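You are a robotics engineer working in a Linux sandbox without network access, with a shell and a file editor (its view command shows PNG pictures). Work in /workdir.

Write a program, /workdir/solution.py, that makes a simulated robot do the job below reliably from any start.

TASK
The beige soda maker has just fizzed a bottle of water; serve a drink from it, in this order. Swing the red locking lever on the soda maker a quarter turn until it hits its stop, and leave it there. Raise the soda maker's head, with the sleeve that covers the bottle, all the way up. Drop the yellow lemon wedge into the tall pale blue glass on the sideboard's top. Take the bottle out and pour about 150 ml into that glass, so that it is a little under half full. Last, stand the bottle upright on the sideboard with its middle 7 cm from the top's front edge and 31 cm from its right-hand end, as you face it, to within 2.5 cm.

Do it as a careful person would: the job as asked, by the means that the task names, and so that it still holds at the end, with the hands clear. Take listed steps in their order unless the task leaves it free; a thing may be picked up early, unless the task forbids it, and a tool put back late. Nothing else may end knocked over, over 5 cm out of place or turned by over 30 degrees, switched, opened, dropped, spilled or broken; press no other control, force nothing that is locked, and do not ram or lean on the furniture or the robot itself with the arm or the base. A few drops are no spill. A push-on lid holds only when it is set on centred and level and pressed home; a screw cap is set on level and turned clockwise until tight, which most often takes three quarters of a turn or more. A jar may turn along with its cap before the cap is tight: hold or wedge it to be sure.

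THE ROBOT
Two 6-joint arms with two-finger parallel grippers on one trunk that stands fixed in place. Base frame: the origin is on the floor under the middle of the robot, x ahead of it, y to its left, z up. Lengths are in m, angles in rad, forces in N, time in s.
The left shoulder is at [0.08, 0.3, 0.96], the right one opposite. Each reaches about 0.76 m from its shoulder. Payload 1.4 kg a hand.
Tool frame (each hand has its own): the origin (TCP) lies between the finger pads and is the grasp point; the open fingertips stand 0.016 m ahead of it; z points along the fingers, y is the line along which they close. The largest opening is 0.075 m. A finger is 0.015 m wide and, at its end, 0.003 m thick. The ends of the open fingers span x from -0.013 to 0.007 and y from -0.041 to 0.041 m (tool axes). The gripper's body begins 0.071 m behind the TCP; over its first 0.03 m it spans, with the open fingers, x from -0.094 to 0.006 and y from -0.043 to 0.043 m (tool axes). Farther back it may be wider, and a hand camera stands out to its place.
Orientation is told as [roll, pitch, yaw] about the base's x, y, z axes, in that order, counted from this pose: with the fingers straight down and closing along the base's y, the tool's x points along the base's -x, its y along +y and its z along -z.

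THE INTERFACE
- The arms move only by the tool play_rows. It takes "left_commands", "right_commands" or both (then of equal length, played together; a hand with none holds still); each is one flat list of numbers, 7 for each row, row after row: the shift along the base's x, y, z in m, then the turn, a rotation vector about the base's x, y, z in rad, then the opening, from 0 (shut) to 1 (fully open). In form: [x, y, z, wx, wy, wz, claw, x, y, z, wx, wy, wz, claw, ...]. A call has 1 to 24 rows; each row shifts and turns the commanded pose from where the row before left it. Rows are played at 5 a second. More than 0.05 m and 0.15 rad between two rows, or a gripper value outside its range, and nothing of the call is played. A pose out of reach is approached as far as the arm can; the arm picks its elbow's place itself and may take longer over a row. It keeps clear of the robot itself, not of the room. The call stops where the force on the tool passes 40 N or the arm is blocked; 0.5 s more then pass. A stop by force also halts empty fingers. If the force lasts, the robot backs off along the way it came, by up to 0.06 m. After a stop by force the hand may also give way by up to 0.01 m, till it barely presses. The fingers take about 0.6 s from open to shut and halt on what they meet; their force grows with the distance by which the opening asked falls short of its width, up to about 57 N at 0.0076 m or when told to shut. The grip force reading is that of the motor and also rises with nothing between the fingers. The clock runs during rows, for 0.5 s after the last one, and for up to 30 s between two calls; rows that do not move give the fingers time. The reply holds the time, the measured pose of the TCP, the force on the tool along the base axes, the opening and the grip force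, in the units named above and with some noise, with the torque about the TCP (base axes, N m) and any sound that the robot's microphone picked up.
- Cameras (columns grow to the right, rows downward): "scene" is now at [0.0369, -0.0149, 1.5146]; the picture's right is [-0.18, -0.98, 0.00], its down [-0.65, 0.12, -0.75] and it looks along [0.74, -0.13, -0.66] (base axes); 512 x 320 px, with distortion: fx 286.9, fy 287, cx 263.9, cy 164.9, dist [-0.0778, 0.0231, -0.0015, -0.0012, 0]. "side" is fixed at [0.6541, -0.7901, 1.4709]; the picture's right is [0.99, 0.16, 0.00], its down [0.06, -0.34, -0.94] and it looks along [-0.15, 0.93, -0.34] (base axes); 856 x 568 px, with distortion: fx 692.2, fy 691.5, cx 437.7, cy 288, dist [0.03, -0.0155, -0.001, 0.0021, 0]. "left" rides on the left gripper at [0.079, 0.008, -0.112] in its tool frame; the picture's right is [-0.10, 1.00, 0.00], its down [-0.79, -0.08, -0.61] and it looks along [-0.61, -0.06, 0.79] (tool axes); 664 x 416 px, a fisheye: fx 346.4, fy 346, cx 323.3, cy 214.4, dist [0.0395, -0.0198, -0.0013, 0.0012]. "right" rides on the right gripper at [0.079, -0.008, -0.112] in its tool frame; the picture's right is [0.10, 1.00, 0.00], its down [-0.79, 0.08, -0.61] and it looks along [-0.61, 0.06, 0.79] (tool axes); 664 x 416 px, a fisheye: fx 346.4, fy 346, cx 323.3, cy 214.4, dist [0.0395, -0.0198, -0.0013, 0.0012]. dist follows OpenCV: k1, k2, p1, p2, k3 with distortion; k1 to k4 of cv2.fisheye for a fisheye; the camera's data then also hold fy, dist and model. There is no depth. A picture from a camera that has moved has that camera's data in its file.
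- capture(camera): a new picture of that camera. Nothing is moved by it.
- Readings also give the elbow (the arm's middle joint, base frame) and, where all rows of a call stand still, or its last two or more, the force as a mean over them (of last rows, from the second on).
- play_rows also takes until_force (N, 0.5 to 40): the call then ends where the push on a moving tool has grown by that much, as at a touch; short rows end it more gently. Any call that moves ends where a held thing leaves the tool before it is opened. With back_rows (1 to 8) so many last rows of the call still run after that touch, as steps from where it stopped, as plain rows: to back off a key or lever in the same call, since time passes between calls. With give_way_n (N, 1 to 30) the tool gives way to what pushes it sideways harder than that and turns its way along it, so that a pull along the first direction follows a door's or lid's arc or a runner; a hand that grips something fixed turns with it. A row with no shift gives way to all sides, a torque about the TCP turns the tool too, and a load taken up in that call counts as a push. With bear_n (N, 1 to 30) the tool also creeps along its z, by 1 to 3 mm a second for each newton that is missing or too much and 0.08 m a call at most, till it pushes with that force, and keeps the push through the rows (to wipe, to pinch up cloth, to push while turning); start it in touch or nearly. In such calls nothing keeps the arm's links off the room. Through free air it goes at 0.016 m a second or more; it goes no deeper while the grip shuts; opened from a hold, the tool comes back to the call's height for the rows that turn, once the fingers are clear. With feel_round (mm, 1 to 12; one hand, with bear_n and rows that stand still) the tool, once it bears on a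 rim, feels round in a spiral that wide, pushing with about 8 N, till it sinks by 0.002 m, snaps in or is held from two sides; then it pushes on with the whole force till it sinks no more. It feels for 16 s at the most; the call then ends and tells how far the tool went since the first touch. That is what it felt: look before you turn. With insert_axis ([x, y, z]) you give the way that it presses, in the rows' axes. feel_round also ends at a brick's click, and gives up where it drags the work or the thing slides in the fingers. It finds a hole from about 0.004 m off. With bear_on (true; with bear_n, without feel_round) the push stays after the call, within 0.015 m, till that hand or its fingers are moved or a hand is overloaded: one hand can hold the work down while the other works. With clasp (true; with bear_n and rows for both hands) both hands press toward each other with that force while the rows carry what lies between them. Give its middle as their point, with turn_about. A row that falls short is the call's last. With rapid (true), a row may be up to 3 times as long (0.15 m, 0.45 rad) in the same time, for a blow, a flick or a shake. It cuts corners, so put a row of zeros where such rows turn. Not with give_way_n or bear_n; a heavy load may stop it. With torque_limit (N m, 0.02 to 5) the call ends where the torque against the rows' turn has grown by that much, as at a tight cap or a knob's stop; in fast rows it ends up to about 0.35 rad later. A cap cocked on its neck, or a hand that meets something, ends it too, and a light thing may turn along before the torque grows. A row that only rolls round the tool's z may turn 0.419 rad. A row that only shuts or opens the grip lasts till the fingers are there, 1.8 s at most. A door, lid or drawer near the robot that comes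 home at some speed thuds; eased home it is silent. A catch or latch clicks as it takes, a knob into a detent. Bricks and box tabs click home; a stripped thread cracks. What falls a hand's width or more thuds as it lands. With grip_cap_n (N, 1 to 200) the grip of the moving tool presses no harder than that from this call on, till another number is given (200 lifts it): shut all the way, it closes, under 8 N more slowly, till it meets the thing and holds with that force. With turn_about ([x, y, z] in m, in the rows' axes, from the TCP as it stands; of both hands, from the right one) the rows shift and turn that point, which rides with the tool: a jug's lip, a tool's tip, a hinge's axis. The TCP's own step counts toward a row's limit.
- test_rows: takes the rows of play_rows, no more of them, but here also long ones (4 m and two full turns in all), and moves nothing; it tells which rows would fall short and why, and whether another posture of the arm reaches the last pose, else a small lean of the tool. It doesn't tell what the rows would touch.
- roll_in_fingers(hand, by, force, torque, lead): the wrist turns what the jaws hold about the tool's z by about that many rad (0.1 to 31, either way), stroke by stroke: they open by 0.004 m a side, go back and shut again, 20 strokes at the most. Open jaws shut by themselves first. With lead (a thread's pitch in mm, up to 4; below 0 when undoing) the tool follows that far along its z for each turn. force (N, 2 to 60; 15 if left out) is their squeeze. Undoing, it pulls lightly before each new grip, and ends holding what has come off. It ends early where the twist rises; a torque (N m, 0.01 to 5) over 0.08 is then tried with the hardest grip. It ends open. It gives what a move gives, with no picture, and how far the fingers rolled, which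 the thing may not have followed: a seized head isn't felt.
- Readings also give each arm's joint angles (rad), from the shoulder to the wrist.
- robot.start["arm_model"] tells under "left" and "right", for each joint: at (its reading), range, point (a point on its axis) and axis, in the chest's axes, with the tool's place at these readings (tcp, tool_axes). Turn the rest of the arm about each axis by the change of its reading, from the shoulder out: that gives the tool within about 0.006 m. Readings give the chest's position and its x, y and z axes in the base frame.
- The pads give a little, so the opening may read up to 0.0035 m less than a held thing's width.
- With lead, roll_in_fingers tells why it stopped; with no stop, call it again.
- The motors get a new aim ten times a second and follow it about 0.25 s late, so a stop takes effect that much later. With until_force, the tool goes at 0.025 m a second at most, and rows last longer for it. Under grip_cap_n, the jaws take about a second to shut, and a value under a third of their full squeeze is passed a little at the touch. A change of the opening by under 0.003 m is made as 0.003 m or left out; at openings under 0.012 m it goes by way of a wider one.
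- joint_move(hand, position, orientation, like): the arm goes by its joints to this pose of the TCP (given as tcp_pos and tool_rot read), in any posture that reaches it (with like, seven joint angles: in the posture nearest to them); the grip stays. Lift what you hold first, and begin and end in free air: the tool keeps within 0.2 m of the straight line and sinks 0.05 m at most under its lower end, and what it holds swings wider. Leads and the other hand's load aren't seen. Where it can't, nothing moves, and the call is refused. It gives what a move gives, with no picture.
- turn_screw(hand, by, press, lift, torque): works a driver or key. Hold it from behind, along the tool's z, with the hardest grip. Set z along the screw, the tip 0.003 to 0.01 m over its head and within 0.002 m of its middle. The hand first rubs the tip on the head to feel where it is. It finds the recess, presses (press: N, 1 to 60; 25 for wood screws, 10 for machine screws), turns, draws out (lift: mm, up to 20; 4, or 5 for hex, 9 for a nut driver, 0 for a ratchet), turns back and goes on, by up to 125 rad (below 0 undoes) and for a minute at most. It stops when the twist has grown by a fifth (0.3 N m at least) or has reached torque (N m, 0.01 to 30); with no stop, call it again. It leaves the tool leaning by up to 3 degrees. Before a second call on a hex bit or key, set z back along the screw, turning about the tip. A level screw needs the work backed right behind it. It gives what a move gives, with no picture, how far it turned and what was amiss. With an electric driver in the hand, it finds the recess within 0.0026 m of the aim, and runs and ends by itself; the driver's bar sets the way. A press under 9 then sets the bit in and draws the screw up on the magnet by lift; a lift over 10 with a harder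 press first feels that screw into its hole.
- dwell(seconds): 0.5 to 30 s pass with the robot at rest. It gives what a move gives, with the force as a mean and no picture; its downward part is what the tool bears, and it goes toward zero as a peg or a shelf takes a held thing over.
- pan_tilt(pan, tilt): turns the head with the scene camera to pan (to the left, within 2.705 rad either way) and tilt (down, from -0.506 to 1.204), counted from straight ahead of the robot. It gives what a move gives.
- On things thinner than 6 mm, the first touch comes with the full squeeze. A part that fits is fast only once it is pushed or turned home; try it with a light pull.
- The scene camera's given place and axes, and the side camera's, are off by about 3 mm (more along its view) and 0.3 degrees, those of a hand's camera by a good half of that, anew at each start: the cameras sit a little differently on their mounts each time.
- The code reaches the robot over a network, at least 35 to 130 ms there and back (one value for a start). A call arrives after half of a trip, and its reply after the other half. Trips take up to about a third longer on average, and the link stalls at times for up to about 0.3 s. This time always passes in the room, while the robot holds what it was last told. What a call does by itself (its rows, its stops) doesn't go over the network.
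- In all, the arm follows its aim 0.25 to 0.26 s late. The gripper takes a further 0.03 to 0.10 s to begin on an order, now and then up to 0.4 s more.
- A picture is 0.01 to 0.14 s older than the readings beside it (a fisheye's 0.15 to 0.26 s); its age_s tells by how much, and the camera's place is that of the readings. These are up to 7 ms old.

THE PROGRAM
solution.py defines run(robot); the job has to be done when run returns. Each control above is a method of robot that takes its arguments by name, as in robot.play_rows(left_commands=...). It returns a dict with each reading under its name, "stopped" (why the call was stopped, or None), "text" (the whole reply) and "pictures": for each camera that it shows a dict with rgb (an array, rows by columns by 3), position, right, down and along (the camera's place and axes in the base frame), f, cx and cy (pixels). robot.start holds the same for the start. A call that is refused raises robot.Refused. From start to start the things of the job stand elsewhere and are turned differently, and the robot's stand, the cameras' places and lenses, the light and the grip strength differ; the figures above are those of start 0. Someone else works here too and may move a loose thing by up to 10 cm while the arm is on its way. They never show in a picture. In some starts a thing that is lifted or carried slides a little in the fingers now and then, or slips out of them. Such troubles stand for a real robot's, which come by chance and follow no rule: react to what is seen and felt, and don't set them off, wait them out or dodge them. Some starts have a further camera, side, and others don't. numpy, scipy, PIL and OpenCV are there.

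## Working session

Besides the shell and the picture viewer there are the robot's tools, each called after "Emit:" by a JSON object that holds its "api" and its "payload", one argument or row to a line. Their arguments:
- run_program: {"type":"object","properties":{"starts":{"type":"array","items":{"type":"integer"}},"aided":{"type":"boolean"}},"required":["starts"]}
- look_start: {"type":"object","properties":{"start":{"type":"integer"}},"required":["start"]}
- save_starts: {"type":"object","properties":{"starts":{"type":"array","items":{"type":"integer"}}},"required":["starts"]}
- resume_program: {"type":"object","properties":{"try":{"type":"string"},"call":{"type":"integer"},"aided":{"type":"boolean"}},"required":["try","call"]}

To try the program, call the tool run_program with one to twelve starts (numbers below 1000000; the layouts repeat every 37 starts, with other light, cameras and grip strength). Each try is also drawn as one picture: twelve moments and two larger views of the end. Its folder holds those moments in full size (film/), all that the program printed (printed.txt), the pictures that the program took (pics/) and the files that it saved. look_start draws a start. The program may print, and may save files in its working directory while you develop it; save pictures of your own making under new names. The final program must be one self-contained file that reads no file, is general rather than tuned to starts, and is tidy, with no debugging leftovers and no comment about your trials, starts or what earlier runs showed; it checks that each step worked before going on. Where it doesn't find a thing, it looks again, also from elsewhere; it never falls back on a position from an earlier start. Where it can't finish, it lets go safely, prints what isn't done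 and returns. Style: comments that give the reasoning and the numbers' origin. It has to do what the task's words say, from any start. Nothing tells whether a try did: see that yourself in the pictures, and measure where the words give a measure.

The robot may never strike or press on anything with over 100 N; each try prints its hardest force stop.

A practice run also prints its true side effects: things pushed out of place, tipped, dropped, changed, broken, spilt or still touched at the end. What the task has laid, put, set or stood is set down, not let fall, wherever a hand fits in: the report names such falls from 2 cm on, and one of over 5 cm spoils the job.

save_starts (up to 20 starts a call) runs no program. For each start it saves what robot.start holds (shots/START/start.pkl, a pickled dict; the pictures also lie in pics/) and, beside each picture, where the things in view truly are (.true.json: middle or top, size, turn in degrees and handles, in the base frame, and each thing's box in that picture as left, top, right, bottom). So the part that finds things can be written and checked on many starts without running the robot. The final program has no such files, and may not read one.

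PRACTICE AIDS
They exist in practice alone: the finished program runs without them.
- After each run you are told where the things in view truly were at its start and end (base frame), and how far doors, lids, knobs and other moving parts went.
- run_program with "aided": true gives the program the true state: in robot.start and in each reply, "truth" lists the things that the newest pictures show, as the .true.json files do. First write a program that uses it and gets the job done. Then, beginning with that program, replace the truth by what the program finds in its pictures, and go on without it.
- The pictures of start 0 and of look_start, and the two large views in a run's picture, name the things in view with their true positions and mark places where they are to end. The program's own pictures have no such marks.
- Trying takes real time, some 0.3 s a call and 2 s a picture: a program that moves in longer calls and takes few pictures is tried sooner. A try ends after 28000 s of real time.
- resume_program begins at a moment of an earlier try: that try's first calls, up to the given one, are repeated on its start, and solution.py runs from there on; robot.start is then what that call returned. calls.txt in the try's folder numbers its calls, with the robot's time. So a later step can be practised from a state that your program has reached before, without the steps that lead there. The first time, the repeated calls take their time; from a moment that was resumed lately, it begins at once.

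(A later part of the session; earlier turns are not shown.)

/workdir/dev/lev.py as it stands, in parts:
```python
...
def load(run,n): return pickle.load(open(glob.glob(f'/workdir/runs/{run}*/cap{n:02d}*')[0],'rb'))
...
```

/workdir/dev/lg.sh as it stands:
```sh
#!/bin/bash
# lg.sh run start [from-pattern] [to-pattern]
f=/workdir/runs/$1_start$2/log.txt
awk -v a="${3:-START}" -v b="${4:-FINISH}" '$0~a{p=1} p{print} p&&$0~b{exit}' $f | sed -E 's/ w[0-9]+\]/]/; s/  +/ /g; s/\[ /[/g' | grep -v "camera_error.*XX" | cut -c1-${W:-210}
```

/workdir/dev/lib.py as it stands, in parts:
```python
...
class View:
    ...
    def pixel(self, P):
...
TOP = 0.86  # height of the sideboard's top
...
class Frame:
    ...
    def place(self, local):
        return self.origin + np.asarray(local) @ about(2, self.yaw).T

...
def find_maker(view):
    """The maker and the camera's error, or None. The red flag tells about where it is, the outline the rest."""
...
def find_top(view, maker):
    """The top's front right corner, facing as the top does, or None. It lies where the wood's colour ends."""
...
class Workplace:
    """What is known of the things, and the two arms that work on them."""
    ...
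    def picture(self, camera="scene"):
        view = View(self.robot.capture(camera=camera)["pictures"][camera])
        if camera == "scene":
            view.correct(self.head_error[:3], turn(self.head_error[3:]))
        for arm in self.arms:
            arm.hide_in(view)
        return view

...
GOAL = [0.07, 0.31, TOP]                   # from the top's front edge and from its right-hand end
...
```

View /workdir/v/a.png

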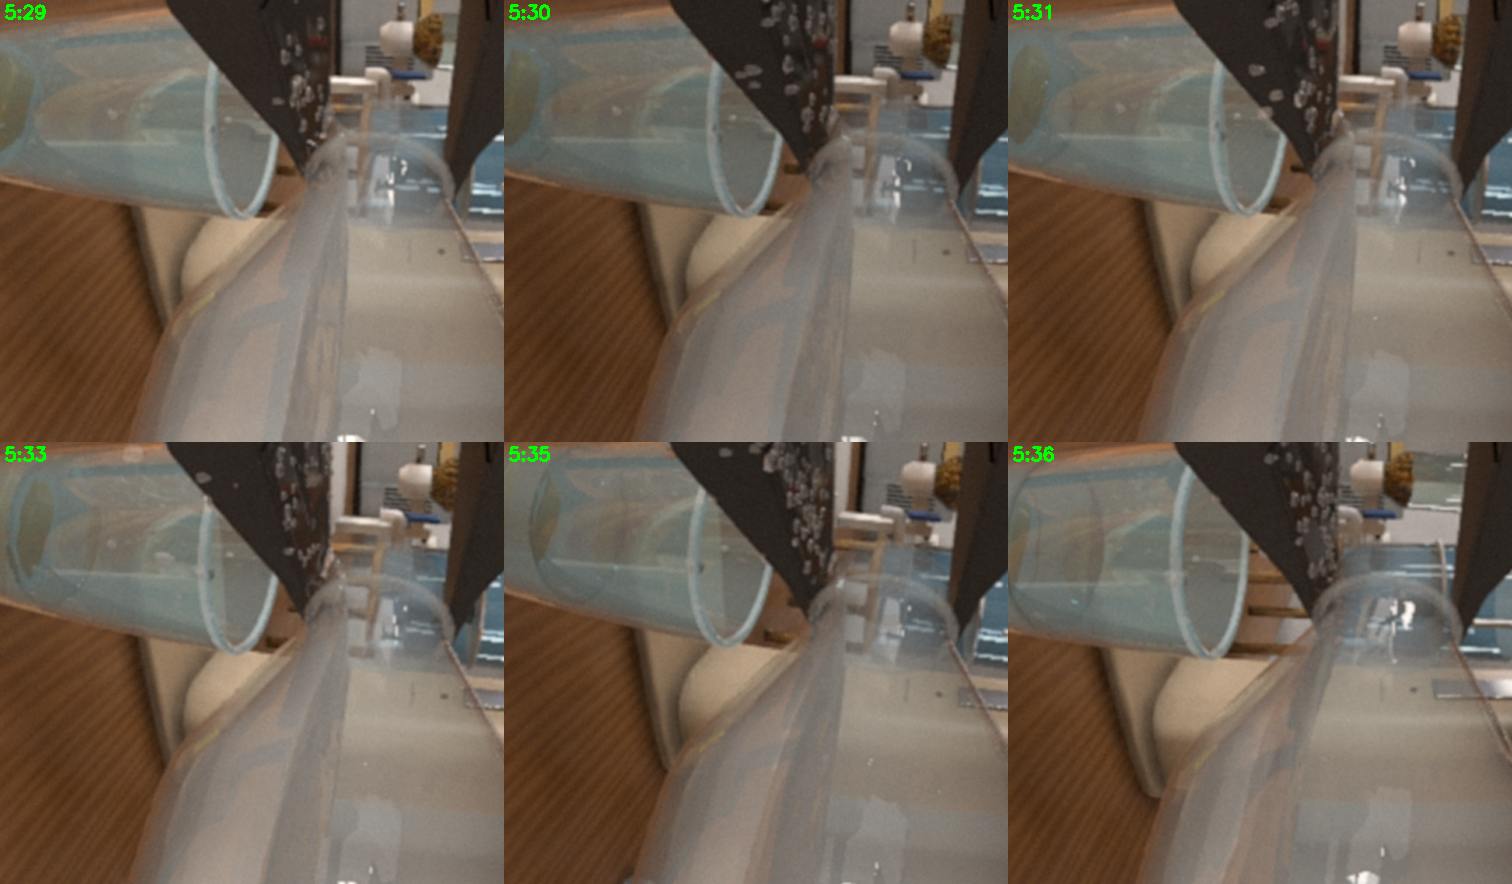

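```bash
cd /workdir && bash dev/lg.sh 039 14 "BEGIN pour_drink" "tilt_to" | cut -c1-200; bash dev/lg.sh 039 14 "END pour_drink" | cut -c1-200; python3 dev/t_held.py 039_start0 039_start1 039_start5 039_start14 039_start23 2>&1 | grep fix | cut -c1-130
```

```text
[68 106s] BEGIN pour_drink
[68 106s] plan_take r c0.24 room 14 spare 70 p [710 -70 1094] az 19 pitch 8 wyaw -0 roll -0 gap 0.075 
[70 110s] camera_error score 0.73 n 503 shift [-2 8 0] turn [2.4 0.8 -1.3]
[70 110s] learn r cap 24 moved [0 2 0] total [26 -5 -20] [-1.6 4.1 -2.1] at [636 -93 1083]
[71 113s] trim miss [0 -1 1] [-0. 0.2 0.1] lead [1 0 1]
[72 113s] camera_error score 0.71 n 495 shift [1 1 -1] turn [0.4 -0.2 0.1]
[72 113s] learn r cap 25 moved [1 0 0] total [27 -6 -20] [-1.1 4. -2. ] at [683 -79 1089]
[76 118s] trim miss [0 0 4] [0.3 -1. -0.2] lead [-1 -1 1]
[77 119s] set_gap 0.000 -> 0.0393 F 52.8 miss [0 1 3]
[77 119s] TROUBLE pour_drink the fingers missed the bottle's neck | lever 90 pivot [754 -122] lift 135 wedge [674 -196 876] glass [669 -195 925] bottle [704 -64 989]
[78 120s] set_gap 0.075 -> 0.0750 F 0.1 miss [0 1 2]
[81 126s] locate_maker [764 -127 1185] 0.2 | lever 90 pivot [754 -122] lift 135 wedge [674 -196 876] glass [669 -195 925] bottle [704 -64 989]
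[82 126s] find_glass [677 -201 0] true [669 -195 925]
[82 126s] locate_glass floor change 0.03
[82 126s] BEGIN pour_drink
[82 126s] plan_take r c0.52 room 14 spare 55 p [710 -69 1094] az -1 pitch 8 wyaw -26 roll -4 gap 0.075 
[84 131s] camera_error score 0.72 n 556 shift [-1 -3 1] turn [-0.5 0.2 0.1]
[84 131s] learn r cap 28 moved [-1 -2 1] total [23 -3 -18] [-2.4 3.8 -2. ] at [630 -71 1085]
[85 134s] trim miss [1 0 1] [0.2 -0.4 -0.1] lead [-1 -1 1]
[86 134s] camera_error score 0.62 n 551 shift [0 0 0] turn [-0.1 0.1 -0.2]
[86 134s] learn r cap 29 moved [0 -1 -1] total [23 -6 -19] [-2.3 3.9 -2.2] at [680 -69 1088]
[87 136s] trim miss [0 0 0] [-0.1 -0.3 -0.3] lead [-1 -1 1]
[88 138s] set_gap 0.000 -> 0.0371 F 53.0 miss [-1 0 -1]
[89 141s] plan_pour r c0.16 room 42 spare 46 p [672 -321 1140] az -1 pitch 8 wyaw 1 roll 0 gap 0.035 hand=1
[97 148s] tilt_to 30.0 miss [1 0 3] [0.3 -1.6 -0.5] bottle 30
[128 167s] END pour_drink | lever 90 pivot [754 -122] lift 135 wedge [674 -196 876] glass [669 -195 925] bottle [682 -310 1021]
[128 167s] BEGIN put_bottle_in_place
[128 167s] plan_stand r c0.02 room 42 spare 59 p [574 13 1080] az 31 pitch 8 wyaw 0 roll 0 gap 0.075 
[137 175s] camera_error score 0.84 n 424 shift [1 -7 3] turn [0.3 0.5 0.1]
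[137 175s] learn r cap 41 moved [2 -7 3] total [25 -4 -20] [-2.6 4.8 -1.5] at [574 6 1128]
[138 177s] trim miss [0 1 -1] [0.3 0.5 0.5] lead [-1 -2 6]
[139 177s] camera_error score 0.83 n 407 shift [0 -1 0] turn [0.1 -0.1 -0.2]
[139 177s] learn r cap 42 moved [0 -1 0] total [25 -4 -20] [-2.5 4.6 -1.7] at [573 11 1102]
[141 182s] !! ["right hand out of reach, approached as far as the arm can: row 1 (row 1: the arm can't take that pose from this posture; short by 0.0 m and 0.07 rad)"]
[141 182s] set_gap 0.075 -> 0.0743 F 0.1 miss [2 2 -19]
[144 187s] find_again [593 23 860] | lever 90 pivot [754 -122] lift 135 wedge [674 -196 876] glass [669 -195 925] bottle [583 26 975]
[144 187s] END put_bottle_in_place | lever 90 pivot [754 -122] lift 135 wedge [674 -196 876] glass [669 -195 925] bottle [583 26 975]
[144 187s] BEGIN put_bottle_in_place
[144 187s] plan_take l c0.02 room 73 spare 70 p [589 25 1080] az -27 pitch 8 wyaw -0 roll 0 gap 0.075 
[146 191s] camera_error score 0.65 n 373 shift [11 -2 5] turn [0.9 -1.7 -0. ]
[146 191s] learn l cap 44 moved [8 -4 7] total [8 -4 7] [0.9 -1.7 -0. ] at [526 58 1072]
[148 194s] trim miss [-1 0 2] [-0.1 -0.5 -0.2] lead [0 1 4]
[149 194s] camera_error score 0.56 n 411 shift [0 -1 -1] turn [-0.1 -0. 0.1]
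[149 194s] learn l cap 45 moved [0 -1 -1] total [8 -4 6] [0.7 -1.7 -0. ] at [564 38 1073]
[150 196s] trim miss [0 0 0] [0.2 -0. -0.1] lead [0 1 4]
[151 197s] set_gap 0.000 -> 0.0354 F 53.2 miss [-1 0 0]
[152 199s] !! ['stopped in row 6 (left hand): the held thing left the tool; the commanded pose is now the measured one']
[152 199s] TROUBLE put_bottle_in_place the left hand was stopped: stopped in row 6 (left hand): the held thing left the tool; the commanded pose is now the measured one | lever 90 pivot [754 -122] lif
[153 200s] set_gap 0.040 -> 0.0400 F 0.0 miss [0 0 0]
[156 205s] locate_maker [763 -126 1185] 0.1 | lever 90 pivot [754 -122] lift 135 wedge [674 -196 876] glass [669 -195 925] bottle [579 31 975]
[157 205s] find_glass [677 -201 0] true [669 -195 925]
[157 205s] locate_glass floor change 0.22
[158 205s] find_again [588 28 860] | lever 90 pivot [754 -122] lift 135 wedge [674 -196 876] glass [669 -195 925] bottle [579 31 975]
[158 205s] BEGIN put_bottle_in_place
[158 205s] plan_take r c0.03 room 75 spare 60 p [585 26 1080] az 32 pitch 8 wyaw 0 roll -0 gap 0.075 
[160 210s] camera_error score 0.85 n 289 shift [0 1 1] turn [0.1 -0.3 -0.6]
[160 210s] learn r cap 49 moved [0 0 2] total [26 -2 -18] [-2.4 4.3 -2.3] at [521 -14 1073]
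[163 214s] trim miss [0 0 -2] [-0.3 0.3 0.1] lead [-1 -1 5]
[164 214s] camera_error score 0.85 n 281 shift [0 1 -2] turn [-0.2 -0.1 -0.2]
[164 214s] learn r cap 50 moved [0 2 -2] total [25 -2 -20] [-2.7 4.2 -2.5] at [559 12 1076]
[166 217s] trim miss [0 0 -1] [0. 0.3 -0.1] lead [0 -2 2]
[167 218s] set_gap 0.000 -> 0.0372 F 53.0 miss [-1 0 1]
[168 220s] plan_stand r c0.02 room 41 spare 59 p [574 13 1080] az 31 pitch 8 wyaw 0 roll 0 gap 0.075 
[170 221s] camera_error score 0.85 n 427 shift [0 -1 -1] turn [0.1 0.6 0.6]
[170 221s] learn r cap 51 moved [0 -1 -2] total [24 -4 -22] [-2.6 4.8 -1.8] at [573 10 1133]
[172 224s] trim miss [-1 -1 3] [0.7 -1.2 0.1] lead [0 1 2]
[173 224s] camera_error score 0.84 n 396 shift [-2 0 1] turn [-0.1 -0.1 -0. ]
[173 224s] learn r cap 52 moved [-2 0 1] total [23 -4 -21] [-2.7 4.7 -1.9] at [572 15 1098]
[175 228s] set_gap 0.075 -> 0.0750 F 0.0 miss [0 -2 1]
[178 234s] find_again [577 16 860] | lever 90 pivot [754 -122] lift 135 wedge [674 -196 876] glass [669 -195 925] bottle [568 19 975]
[178 234s] END put_bottle_in_place | lever 90 pivot [754 -122] lift 135 wedge [674 -196 876] glass [669 -195 925] bottle [568 19 975]
[179 234s] bottle_holds 222.19385281411894
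[179 234s] FINISH lever 90 pivot [754 -122] lift 135 wedge [674 -196 876] glass [669 -195 925] bottle [568 19 975]
0 29 fix centre in tool [106.  -1.  -7.] tilt 71 hand pitch -1.1 level offset [  -8. -101.  -32.] gap 0.0354
0 40 fix centre in tool [102.   1.  -9.] tilt 0 hand pitch 9.0 level offset [   7.   -0. -102.] gap 0.0351
0 41 fix centre in tool [103.   0. -11.] tilt 1 hand pitch 8.2 level offset [   4.    0. -104.] gap 0.0351
1 26 fix centre in tool [103.  -1.  -6.] tilt 71 hand pitch -0.7 level offset [ -6. -98. -31.] gap 0.0351
1 38 fix centre in tool [110.  -6. -12.] tilt 1 hand pitch 7.5 level offset [   3.   -7. -111.] gap 0.0345
1 39 fix centre in tool [111.  -2. -15.] tilt 1 hand pitch 8.6 level offset [   2.   -3. -112.] gap 0.0345
5 26 fix centre in tool [106.   0. -11.] tilt 71 hand pitch -0.8 level offset [ -11. -100.  -34.] gap 0.036
5 37 fix centre in tool [108.  -4.  -8.] tilt 1 hand pitch 7.6 level offset [   6.   -5. -109.] gap 0.0357
5 38 fix centre in tool [111.  -4.  -8.] tilt 2 hand pitch 8.3 level offset [   8.   -4. -111.] gap 0.0357
14 30 fix centre in tool [111.   5.   3.] tilt 72 hand pitch -1.2 level offset [   2. -105.  -39.] gap 0.0347
14 41 fix centre in tool [124.  -2. -11.] tilt 1 hand pitch 7.4 level offset [   5.   -2. -124.] gap 0.0344
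14 42 fix centre in tool [123.  -2. -11.] tilt 1 hand pitch 8.4 level offset [   7.   -3. -123.] gap 0.0344
14 51 fix centre in tool [104.   0. -12.] tilt 4 hand pitch 4.2 level offset [  -5.    1. -105.] gap 0.0372
14 52 fix centre in tool [104.  -4. -11.] tilt 1 hand pitch 6.7 level offset [   2.   -4. -105.] gap 0.0372
23 26 fix centre in tool [104.  -2. -10.] tilt 72 hand pitch 0.3 level offset [-10. -99. -31.] gap 0.0358
23 36 fix centre in tool [104.  -7. -11.] tilt 1 hand pitch 6.9 level offset [   1.   -7. -105.] gap 0.0358
23 37 fix centre in tool [106.  -7. -13.] tilt 1 hand pitch 6.6 level offset [  -0.   -7. -107.] gap 0.0358
```

```bash
cd /workdir && cat > dev/t_top.py <<'EOF'
import sys,glob,pickle
sys.path[:0]=['/workdir','/workdir/dev']
from lib import *
class F:
    def __init__(s,c): s.c=c;s.start={**c['read'],'pictures':{}}
    def capture(s,camera): return {'pictures':{camera:s.c['cam']}}
for d in sys.argv[1:]:
    c=pickle.load(open(glob.glob(f'/workdir/runs/{d}/cap02_*')[0],'rb'))
    w=Workplace(F(c));w.maker,w.head_error=find_maker(w.picture());v=w.picture();top=find_top(v,w.maker)
    print(d,w.maker.origin,w.maker.yaw,top.origin,top.yaw,top.place(GOAL))
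    im=cv2.resize(v.rgb[:,:,::-1],None,fx=2.5,fy=2.5,interpolation=cv2.INTER_CUBIC)
    for P in ([[0,b,TOP] for b in np.arange(0,1,.02)],[[a,0,TOP] for a in np.arange(0,.5,.02)]):
        for u,q in v.pixel(top.place(P)): cv2.circle(im,(int(u*2.5+1),int(q*2.5+1)),1,(0,255,0),-1)
    cv2.imwrite('/workdir/v/a.png',im)
EOF
python3 dev/t_top.py 039_start5
```

```text
039_start5 [0.66239223 0.06062013 0.        ] 0.0025342265428357977 [ 0.34098287 -0.18728931  0.        ] -0.004919268179853183 [0.41250699 0.12236259 0.86      ]
```

View /workdir/v/a.png

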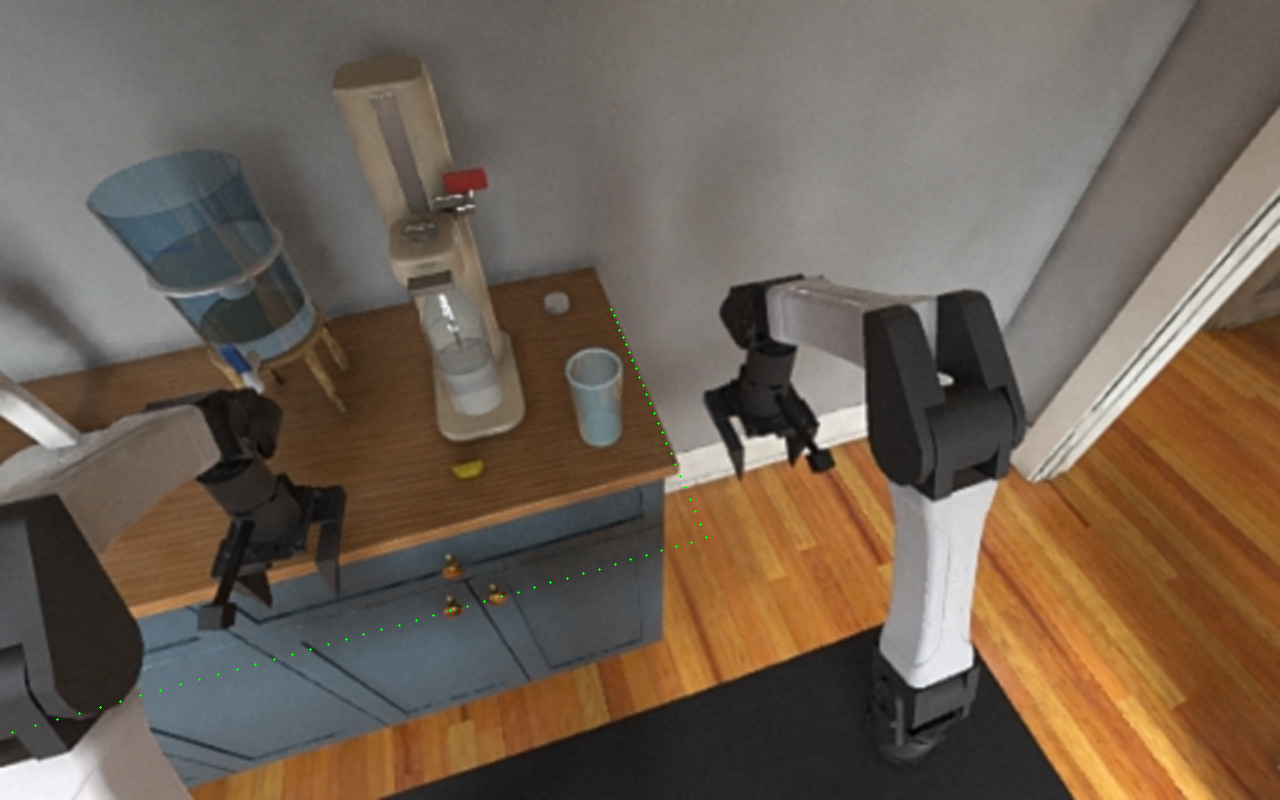

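```bash
cd /workdir; ls; wc -l src/*.py; cat src/10_geom.py src/20_vision.py
```

```text
__pycache__
build.sh
dev
geo.py
mont.py
pics
runs
shots
solution.py
src
src_036
start0
tab.py
v
  232 src/10_geom.py
  270 src/20_vision.py
  112 src/25_things.py
  275 src/30_arm.py
  184 src/40_finding.py
  248 src/50_workplace.py
  183 src/60_maker.py
  214 src/70_lemon.py
  224 src/80_bottle.py
   58 src/90_run.py
 2000 total
import collections
import contextlib
import functools
import itertools
import re

import cv2
import numpy as np
from scipy.ndimage import gaussian_filter, maximum_filter
from scipy.spatial import ConvexHull
from scipy.spatial.transform import Rotation


class Trouble(Exception):
    """A step that can't be done or didn't work."""


# ---------------------------------------------------------------- small geometry

UP = np.array([0.0, 0.0, 1.0])
deg = np.radians


def unit(v):
    return v / (np.linalg.norm(v, axis=-1, keepdims=True) + 1e-12)


def turn(v):
    return Rotation.from_rotvec(v).as_matrix()


def turn_of(R):
    return Rotation.from_matrix(R).as_rotvec()


def about(axis, angle):
    """Rotation about the x (0), y (1) or z (2) axis; the angle may be an array."""
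    c, s = np.cos(angle), np.sin(angle)
    R = np.zeros(np.shape(angle) + (3, 3))
    i, j = (axis + 1) % 3, (axis + 2) % 3
    R[..., axis, axis], R[..., i, i], R[..., j, j], R[..., j, i], R[..., i, j] = 1, c, c, s, -s
    return R


def heading(angle):
    return np.array([np.cos(angle), np.sin(angle), 0.0])


def level(v):
    """The level direction that v points in."""
    return unit(v * [1, 1, 0])


def azimuth(v):
    return np.arctan2(v[1], v[0])


def wrap(angle):
    return (angle + np.pi) % (2 * np.pi) - np.pi


FINGERS_DOWN = np.diag([-1.0, 1.0, -1.0])


def aim(yaw, pitch, roll=0.0):
    """Tool axes with the fingers along yaw, pitch above level; at roll 0 the camera hangs below."""
    return about(2, yaw) @ about(1, -np.pi / 2 - pitch) @ FINGERS_DOWN @ about(2, roll)


def between(a, b, step=0.01, angle=0.06):
    """Poses (place, axes) on the straight way from a to b, without a."""
    d, w = b[0] - a[0], turn_of(b[1] @ a[1].T)
    n = max(1, int(np.ceil(max(np.linalg.norm(d) / step, np.linalg.norm(w) / angle))))
    return [(a[0] + d * k / n, turn(w * k / n) @ a[1]) for k in range(1, n + 1)]


def along(poses, step=0.01, angle=0.06):
    return poses[:1] + [p for a, b in zip(poses, poses[1:]) for p in between(a, b, step, angle)]


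# ---------------------------------------------------------------- the arms' kinematics and shape
# Lengths and ranges are those of robot.start["arm_model"], without its idle third joint.

SIDE = {"left": 1.0, "right": -1.0}
UPPER_ARM, FOREARM, FOREARM_KINK, WRIST = 0.264, 0.2522, 0.240, 0.0741
REACH = UPPER_ARM + FOREARM  # from the shoulder to the knuckle, which is the wrist's first joint
WRIST_TO_TCP = np.array([0.0441, 0.0, 0.1662])
JOINT_LOW = np.array([-2.583, -1.536, 0.035, -1.536, 0.035, -2.059])
JOINT_HIGH = np.array([3.019, 2.059, 3.054, 1.536, 3.107, 2.059])
FULL_GAP = 0.075


def mount(side):
    return np.array([0.06, 0.3 * SIDE[side], 0.96])


def bearing(side, point):
    return azimuth(point - mount(side))


def stance_of(side, poses):
    """Each pose as the arm's swing, the knuckle's reach and height, and the wrist's pitch, yaw and roll."""
    P, R = np.array([p[0] for p in poses]), np.array([p[1] for p in poses])
    W = P - R @ WRIST_TO_TCP - mount(side)
    swing = np.arctan2(W[:, 1], W[:, 0])
    R = about(2, -swing) @ R
    x, z = R[:, :, 0], R[:, :, 2]
    tip = (np.arctan2(z[:, 0], z[:, 2]) + np.pi / 2) % (2 * np.pi) - np.pi / 2
    x0 = np.stack([np.cos(tip), 0 * tip, -np.sin(tip)], 1)
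    return np.stack([swing, np.hypot(W[:, 0], W[:, 1]) - WRIST * np.sin(tip), W[:, 2] - WRIST * np.cos(tip), tip,
                     np.arcsin(np.clip(z[:, 1], -1, 1)),
                     np.arctan2((x * np.cross(z, x0)).sum(1), (x * x0).sum(1))], 1)


def poses_of(side, stances):
    swing, r, h, tip, yaw, roll = np.transpose(stances)
    R = about(2, swing) @ about(1, tip) @ about(0, -yaw) @ about(2, roll)
    r, h = r + WRIST * np.sin(tip), h + WRIST * np.cos(tip)
    return list(zip(mount(side) + np.stack([r * np.cos(swing), r * np.sin(swing), h], 1) + R @ WRIST_TO_TCP, R))


def span_of(stances):
    """The knuckle's distance from the shoulder, which lies 0.02 m off the axis of the swing."""
    return np.hypot(stances[:, 1] - 0.02, stances[:, 2])


def stretched(stances, span):
    """The stances with the knuckle that far from the shoulder."""
    result = stances.copy()
    result[:, 1:3] = [0.02, 0] + (stances[:, 1:3] - [0.02, 0]) * (span / span_of(stances))[:, None]
    return result


def joints_for(side, poses):
    """Joint angles (elbow up) for each pose, and the spare reach in m (below 0: out of reach)."""
    s, (swing, r, h, tip, yaw, roll) = SIDE[side], stance_of(side, poses).T
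    span = np.hypot(r - 0.02, h)
    bend = np.arccos(np.clip((span ** 2 - UPPER_ARM ** 2 - FOREARM ** 2) / (2 * UPPER_ARM * FOREARM), -1, 1))
    lean = np.arctan2(r - 0.02, h) - np.arctan2(FOREARM * np.sin(bend), UPPER_ARM + FOREARM * np.cos(bend))
    Q = np.stack([-s * swing, lean, bend + FOREARM_KINK, tip - lean - bend - FOREARM_KINK,
                  np.pi / 2 + s * yaw, -s * roll], 1)
    # A radian short of a joint's end counts like 0.1 m of reach.
    spare = np.minimum(REACH - span, 0.1 * np.minimum(Q - JOINT_LOW, JOINT_HIGH - Q).min(1))
    return Q, spare


def links_at(side, Q):
    """The TCP's places and axes for rows of joint angles, and balls that fill the arm up to the wrist."""
    s, Q = SIDE[side], np.atleast_2d(Q)
    swing = about(2, -s * Q[:, 0])

    def ray_at(angle):
        return (swing @ np.stack([np.sin(angle), 0 * angle, np.cos(angle)], 1)[..., None])[..., 0]

    tip = Q[:, 1] + Q[:, 2] + Q[:, 3]
    shoulder = mount(side) + 0.02 * swing[:, :, 0]
    elbow = shoulder + UPPER_ARM * ray_at(Q[:, 1])
    knuckle = elbow + FOREARM * ray_at(Q[:, 1] + Q[:, 2] - FOREARM_KINK)
    wrist = knuckle + WRIST * ray_at(tip)
    R = swing @ about(1, tip) @ about(0, -s * (Q[:, 4] - np.pi / 2)) @ about(2, -s * Q[:, 5])
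    heel, outward = elbow + 0.06 * ray_at(Q[:, 1] + Q[:, 2] - np.pi / 2), ray_at(tip - np.pi / 2)
    balls = [shoulder + (elbow - shoulder) * t for t in (0.35, 0.55, 0.75, 1.0)]
    balls += [heel + (knuckle - heel) * t for t in np.linspace(0, 1, 7)]
    balls += [(knuckle + wrist) / 2, wrist + 0.045 * outward, wrist + 0.07 * outward]
    return wrist + R @ WRIST_TO_TCP, R, np.stack(balls, 1)


# Radii of those balls, measured in pictures: upper arm, elbow, forearm, wrist and its motor.
LINK_RADII = np.array([0.04] * 3 + [0.055] + [0.04] * 7 + [0.038, 0.04, 0.04])
# Sections of a finger, measured likewise: z, x from, x to, thickness. It is a tapering plate.
FINGER = np.array([[0.016, -0.009, 0.006, 0.003], [-0.012, -0.028, 0.008, 0.007],
                   [-0.055, -0.060, 0.011, 0.024], [-0.080, -0.075, 0.011, 0.024]])


def finger_points(gap, sign, depths=FINGER[:, 0], across=2):
    cut = [[np.interp(-z, -FINGER[:, 0], FINGER[:, k]) for k in (1, 2, 3)] for z in depths]
    return np.array([[x, sign * y, z] for z, (x0, x1, thick) in zip(depths, cut)
                     for x in np.linspace(x0, x1, across) for y in (gap / 2, gap / 2 + thick)])


def inside_finger(local):
    """How far points of the tool frame lie within the fingers' outline, seen along the line of closing."""
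    x, z = local[..., 0], local[..., 2]
    x0, x1 = (np.interp(-z, -FINGER[:, 0], FINGER[:, k]) for k in (1, 2))
    return np.minimum(np.minimum(0.83 * (x - x0), x1 - x), FINGER[0, 0] - z)  # that edge slants by 34 degrees


@functools.lru_cache(None)
def hand_balls(side, gap):
    """Balls (x, y, z, radius in the tool frame) that fill a hand: fingers, body, motor and camera."""
    depths = [0.016, 0.004, -0.012, -0.026, -0.04, -0.055, -0.07]
    balls = [[*p, 0.001] for sign in (1, -1) for p in finger_points(gap, sign, depths, 3)]
    balls += [[x, y, -0.086, 0.016] for x in (-0.079, -0.056, -0.032, -0.009) for y in (-0.028, 0, 0.028)]
    balls += [[-0.044, 0, z, 0.036] for z in (-0.115, -0.145, -0.175)]
    balls += [[x, 0.005 * SIDE[side], -0.122, 0.009] for x in (0.0, 0.017, 0.034, 0.051, 0.068)]
    return np.array(balls + [[0.086, 0.008 * SIDE[side], -0.12, 0.021]])


# ---------------------------------------------------------------- what is in the way

def block(middle, yaw, half_a, half_b, low, high, corner=0.0):
    """An upright box with rounded upright edges, as a row of numbers."""
    return [middle[0], middle[1], yaw, half_a, half_b, low, high, corner]


def post(middle, radius, low, high):
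    return block(middle, 0.0, radius, radius, low, high, radius)


def distance_to(blocks, P):
    """Signed distance from each point to the nearest block."""
    x, y, yaw, half_a, half_b, low, high, corner = np.asarray(blocks).T
    dx, dy = P[..., 0, None] - x, P[..., 1, None] - y
    a = np.abs(dx * np.cos(yaw) + dy * np.sin(yaw)) - half_a + corner
    b = np.abs(dy * np.cos(yaw) - dx * np.sin(yaw)) - half_b + corner
    flat = np.hypot(np.maximum(a, 0), np.maximum(b, 0)) + np.minimum(np.maximum(a, b), 0) - corner
    tall = np.maximum(low - P[..., 2, None], P[..., 2, None] - high)
    return (np.hypot(np.maximum(flat, 0), np.maximum(tall, 0)) + np.minimum(np.maximum(flat, tall), 0)).min(-1)


def gaps_to(blocks, poses, balls):
    """For each pose, the least gap between the blocks and balls that ride with the tool."""
    centres = np.array([p + balls[:, :3] @ R.T for p, R in poses])
    return (distance_to(blocks, centres) - balls[:, 3]).min(1)


def clearance(side, poses, balls, blocks):
    """The same for the whole arm. Its links count 0.01 m thicker, since no camera checks where they are."""
    links = links_at(side, joints_for(side, poses)[0])[2]
    return np.minimum(gaps_to(blocks, poses, balls), (distance_to(blocks, links) - LINK_RADII - 0.01).min(1))


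# ---------------------------------------------------------------- pictures

class View:
    """A picture with its camera. hidden marks pixels that show the robot itself."""

    def __init__(self, camera):
        self.rgb, self.f = camera["rgb"], camera["f"]
        self.eye = np.asarray(camera["position"], float)
        self.axes = np.array([camera["right"], camera["down"], camera["along"]], float)
        self.focal = np.array([self.f, camera.get("fy", self.f)])
        self.centre = np.array([camera["cx"], camera["cy"]])
        self.fisheye = camera.get("model") == "fisheye"
        self.k = np.r_[camera.get("dist", []), np.zeros(5)]
        self.height, self.width = self.rgb.shape[:2]
        self.hidden = np.zeros((self.height, self.width), np.uint8)
        # Logarithms make the light's strength and cast drop out of all differences.
        # The channels are brightness, red against blue, and green against the two.
        r, g, b = np.moveaxis(np.log(self.rgb.astype(np.float32) + 12), 2, 0)
        self.tones = cv2.GaussianBlur(np.dstack([(r + g + b) / 3, 2 * (r - b), 2 * g - r - b]), (0, 0), 0.7)
        self._edges = None

    def _bend(self, a, b):
        k1, k2, p1, p2, k3 = self.k[:5]
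        rr = a * a + b * b
        return (1 + rr * (k1 + rr * (k2 + rr * k3)), 2 * p1 * a * b + p2 * (rr + 2 * a * a),
                p1 * (rr + 2 * b * b) + 2 * p2 * a * b)

    def _swell(self, angle):
        return np.polyval([*self.k[3::-1], 1], angle * angle)

    def pixel(self, P):
        x, y, z = np.moveaxis((np.asarray(P) - self.eye) @ self.axes.T, -1, 0)
        if self.fisheye:
            r = np.hypot(x, y) + 1e-12
            angle = np.minimum(np.arctan2(r, z), 1.6)
            u, v = np.array([x, y]) / r * angle * self._swell(angle)
        else:
            z = np.maximum(z, 0.4 * np.hypot(x, y) + 1e-6)  # the lens model holds only near the picture
            scale, du, dv = self._bend(x / z, y / z)
            u, v = x / z * scale + du, y / z * scale + dv
        return np.stack([u, v], -1) * self.focal + self.centre

    def ray(self, pixels):
        u, v = np.moveaxis((np.asarray(pixels, float) - self.centre) / self.focal, -1, 0)
        if self.fisheye:
            angle = r = np.hypot(u, v) + 1e-12
            for _ in range(10):
                angle = r / self._swell(angle)
            d = [u / r * np.sin(angle), v / r * np.sin(angle), np.cos(angle)]
        else:
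            a, b = u, v
            for _ in range(20):
                scale, du, dv = self._bend(a, b)
                a, b = (u - du) / scale, (v - dv) / scale
            d = [a, b, np.ones_like(a)]
        return unit(np.stack(d, -1) @ self.axes)

    def on_level(self, pixels, z):
        d = self.ray(pixels)
        return self.eye + d * (z - self.eye[2]) / d[..., 2:]

    def correct(self, shift, twist):
        """Move the camera to where it was found to be."""
        self.eye, self.axes = self.eye + shift, self.axes @ twist.T

    def sample(self, pixels, image=None):
        q = np.asarray(pixels, np.float32)
        return cv2.remap(self.tones if image is None else image, q[..., 0], q[..., 1], cv2.INTER_LINEAR,
                         borderMode=cv2.BORDER_REPLICATE)

    def shows(self, pixels, margin=3):
        u, v = np.moveaxis(np.round(pixels).astype(int), -1, 0)
        inside = (u >= margin) & (u < self.width - margin) & (v >= margin) & (v < self.height - margin)
        return inside & (self.hidden[np.clip(v, 0, self.height - 1), np.clip(u, 0, self.width - 1)] == 0)

    def rim(self, solid):
        """Indices of the corners on a convex solid's outline."""
        d = solid - self.eye
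        w = unit(unit(d).mean(0))
        u = unit(np.cross(w, [0.01, 0.02, 1.0]))
        flat = np.stack([d @ u, d @ np.cross(w, u)], 1) / np.maximum(d @ w, 1e-3)[:, None]
        return ConvexHull(flat, qhull_options="QJ").vertices

    def cover(self, solid, grow=0):
        """Mask of the pixels that a convex solid covers."""
        corners = solid[self.rim(solid)]
        loop = np.linspace(corners, np.roll(corners, -1, 0), 8, endpoint=False, axis=1).reshape(-1, 3)
        mask = np.zeros_like(self.hidden)
        cv2.fillPoly(mask, [np.round(self.pixel(loop)).astype(np.int32)], 1)
        return cv2.dilate(mask, np.ones((2 * grow + 1,) * 2, np.uint8))

    def edges(self):
        """Twelve maps, one per direction, of how clear an edge across that direction is (0 to 1)."""
        if self._edges is None:
            soft = cv2.GaussianBlur(self.tones, (0, 0), 0.8)
            gx, gy = cv2.Sobel(soft, -1, 1, 0) / 8, cv2.Sobel(soft, -1, 0, 1) / 8
            size = [np.linalg.norm(gx * np.float32(np.cos(t)) + gy * np.float32(np.sin(t)), axis=2)
                    for t in np.arange(12) * np.pi / 12]
            lead = [np.maximum(size[k] - 1.5 * size[k - 6], 0) * (self.hidden == 0) for k in range(12)]
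            self._edges = np.array([cv2.GaussianBlur(e / (e + 0.03), (0, 0), 1.2) for e in lead])
        return self._edges

    def blobs(self, mask, least):
        """The pixels (u, v) of each patch of the mask, largest first."""
        count, labels, stats, _ = cv2.connectedComponentsWithStats((mask & (self.hidden == 0)).astype(np.uint8))
        order = sorted((k for k in range(1, count) if stats[k, 4] >= least), key=lambda k: -stats[k, 4])
        return [np.argwhere(labels == k)[:, ::-1] for k in order]


# ---------------------------------------------------------------- fitting shapes to a picture's edges
# A shape is a function from a few numbers (place, turn, ...) to named convex solids. Those whose
# name begins with "clear" hide nothing.

def rounded_box(a, b, z, corner=0.0, edge=0.0):
    """Corners of a box over the ranges a, b, z; corner rounds its upright edges, edge its level ones."""
    steps = [(edge - edge * np.cos(t), edge - edge * np.sin(t)) for t in (deg([0, 45, 90]) if edge else [0])]
    middles = [(a[1] - corner, b[1] - corner), (a[0] + corner, b[1] - corner),
               (a[0] + corner, b[0] + corner), (a[1] - corner, b[0] + corner)]
    return np.array([[ma + (corner - inset) * np.cos(t), mb + (corner - inset) * np.sin(t), level]
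                     for rise, inset in steps for level in (z[0] + rise, z[1] - rise)
                     for k, (ma, mb) in enumerate(middles)
                     for t in deg(90 * k + np.linspace(0, 90, 5 if corner else 1))])


def lathe(*profile):
    """Corners of a round solid from (radius, height) pairs."""
    t = np.arange(32) * np.pi / 16
    return np.concatenate([np.stack([r * np.cos(t), r * np.sin(t), z + 0 * t], 1) for r, z in profile])


def behind(solid, eye, P):
    """Which points the solid hides from the eye. It counts 1.5 mm smaller, so as not to hide its own skin."""
    planes = ConvexHull(solid).equations
    near, far = (Q @ planes[:, :3].T + planes[:, 3] + 0.0015 for Q in (eye, P))
    t = near / (near - far + 1e-12)
    enters, leaves = np.where((near > 0) & (far < 0), t, 0).max(1), np.where((near < 0) & (far > 0), t, 1).min(1)
    return (enters < leaves) & ~((near > 0) & (far > 0)).any(1)


class Outline:
    """Points along the visible outlines of solids, which can be followed as the solids move."""

    def __init__(self, view, solids, spacing):
        self.view, rows, first = view, [], 0
        for k, solid in enumerate(solids.values()):
            i = view.rim(solid)
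            j, d = np.roll(i, -1), solid - view.eye
            length = np.linalg.norm(unit(d[j]) - unit(d[i]), axis=1) * view.f
            ends = np.r_[0, np.cumsum(length)]
            s = np.arange(spacing / 2, ends[-1], spacing)
            e = np.searchsorted(ends, s) - 1
            t, far = (s - ends[e]) / length[e], np.linalg.norm(d, axis=1)
            t = t * far[i[e]] / (t * far[i[e]] + (1 - t) * far[j[e]])
            rows.append([i[e] + first, j[e] + first, t, np.full(len(t), k)])
            first += len(solid)
        self.i, self.j, self.t, part = (np.concatenate(column) for column in zip(*rows))
        P = self.points(solids)
        keep = view.shows(view.pixel(P)) & ((P - view.eye) @ view.axes[2] > 0.02)
        for k, (name, solid) in enumerate(solids.items()):
            if not name.startswith("clear"):
                others = keep & (part != k)
                keep[others] = ~behind(solid, view.eye, P[others])
        self.i, self.j, self.t = self.i[keep], self.j[keep], self.t[keep]
        self.names = np.array(list(solids))[part[keep]]
        self.pixels = view.pixel(P[keep])
        self.tangents = unit(view.pixel(self.points(solids, 1e-3)) - self.pixels)
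        self.normals = self.tangents @ [[0, 1], [-1, 0]]
        self.kinds = np.round(np.arctan2(self.normals[:, 1], self.normals[:, 0]) * 12 / np.pi).astype(int) % 12

    def points(self, solids, further=0.0):
        V = np.concatenate(list(solids.values()))
        return V[self.i] + (self.t[:, None] + further) * (V[self.j] - V[self.i])

    def slopes(self, shape, x, spread):
        """The points' pixels at x, and how far they move for one spread of each number."""
        at = [self.view.pixel(self.points(shape(x + 0.01 * dx))) for dx in np.vstack([0 * spread, np.diag(spread)])]
        return at[0], 100 * (np.stack(at[1:], 2) - at[0][..., None])

    def steps(self, reach):
        """Along each point's normal: the offsets of the picture's edges, and their clearness (0 to 1)."""
        s = np.arange(-reach - 1, reach + 1.01, 0.5)
        across = self.pixels[:, None] + s[:, None] * self.normals[:, None]
        tones = np.mean([self.view.sample(across + a * self.tangents[:, None]) for a in (-1.5, 0, 1.5)], 0)
        g = np.linalg.norm(tones[:, 2:] - tones[:, :-2], axis=2)
        a, b, c = g[:, :-2], g[:, 1:-1], g[:, 2:]
        offsets = s[2:-2] + 0.25 * np.clip((c - a) / np.maximum(2 * b - a - c, 1e-6), -1, 1)
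        return offsets, np.where((b >= a) & (b > c), b * b / (b * b + 0.04 ** 2), 0)


class Fit:
    """The numbers x found, how well each outline point lies on an edge (0 to 1), and x's uncertainty."""

    def __init__(self, x, hits=np.zeros(0), names=np.zeros(0, str), error=None):
        self.x, self.hits, self.names, self.error = x, hits, names, error
        self.score = float(hits.mean()) if len(hits) else 0.0

    def part(self, name):
        hits = self.hits[np.char.startswith(self.names, name)]
        return float(hits.mean()) if len(hits) >= 4 else 0.0


def settle(view, shape, x, guess, spread, widths=(3.0, 1.8, 1.1), spacing=3.0):
    """Pull the outline onto the edges near it, in ever narrower bands (px); guess +- spread is the prior."""
    for width in widths:
        line = Outline(view, shape(x), spacing)
        if len(line.pixels) < 10:
            return Fit(x)
        A = np.einsum("ij,ijk->ik", line.normals, line.slopes(shape, x, spread)[1])
        offsets, clearness = line.steps(int(3 * width) + 2)
        z = np.zeros(len(x))
        for _ in range(6):
            pull = clearness * np.exp(-0.5 * ((offsets - (A @ z)[:, None]) / width) ** 2)
            total = pull.sum(1)
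            # Neighbouring points err alike, so four of them count as one.
            weight = total / (total + 0.25) / (4 * width ** 2)
            H = A.T @ (A * weight[:, None]) + np.eye(len(x))
            z = np.linalg.solve(H, A.T @ (weight * (pull * offsets).sum(1) / (total + 1e-9)) + (guess - x) / spread)
        x = x + z * spread
    return Fit(x, pull.max(1), line.names, np.sqrt(np.diag(np.linalg.inv(H))) * spread)


def seek(view, shape, guesses, spread, reach, tries=4):
    """Slide the outline of each guess over the picture by up to reach px, and settle it from the best places.

    The first guess is the likeliest, and the middle of the prior."""
    line = Outline(view, shape(guesses[0]), 7.0)
    if len(line.pixels) < 8:
        return Fit(guesses[0])
    pad = reach + 40
    maps = np.pad(view.edges(), ((0, 0), (pad, pad), (pad, pad)))
    places = []
    for x in guesses:
        q = view.pixel(line.points(shape(x)))
        cells = np.clip(np.round(q).astype(int), -39, [view.width + 38, view.height + 38]) + pad
        match = sum(maps[k, v - reach:v + reach + 1:2, u - reach:u + reach + 1:2]
                    for k, (u, v) in zip(line.kinds, cells))
        for v, u in np.argwhere((match == maximum_filter(match, 5)) & (match > 0.8 * match.max())):
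            places.append((match[v, u], x, q + [2 * u - reach, 2 * v - reach]))
    tried, fits = [], [Fit(guesses[0])]
    for _, x, q in sorted(places, key=lambda place: -place[0]):
        if len(tried) < tries and all(np.abs(q - other).mean() > 2.5 for other in tried):
            tried.append(q)
            for _ in range(2):
                pixels, A = line.slopes(shape, x, spread)
                A, miss = A.reshape(-1, len(x)) / 6, (q - pixels).ravel() / 6
                x = x + spread * np.linalg.solve(A.T @ A + np.eye(len(x)), A.T @ miss + (guesses[0] - x) / spread)
            fits.append(settle(view, shape, x, guesses[0], spread))
    return max(fits, key=lambda fit: fit.score)


def as_seen(solids, eye, x):
    """The solids as they appear if the camera is off by the shift x[:3] and the turn x[3:6]."""
    R = turn(x[3:6])
    return {name: eye + (solid - eye - x[:3]) @ R for name, solid in solids.items()}




def camera_error(view, solids, shift, twist):
    """Fit how far the camera is off, which may be by about that shift and turn.

    Sliding the outline stands in for two of the turns. The third turn and the shifts are tried in ever finer steps."""
    spread, best = np.repeat([shift, twist], 3), Fit(np.zeros(6))
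    steps = np.array([np.r_[shift * np.array(s[:3]), twist * s[3] * view.axes[2]]
                      for s in itertools.product((0, -1, 1), repeat=4)])
    for share in (1.3, 0.45):
        reach = int(2 * share * view.f * twist) + 8
        fit = seek(view, lambda x: as_seen(solids, view.eye, x), best.x + share * steps, spread, reach)
        best = max(best, fit, key=lambda fit: fit.score)
    return best
```

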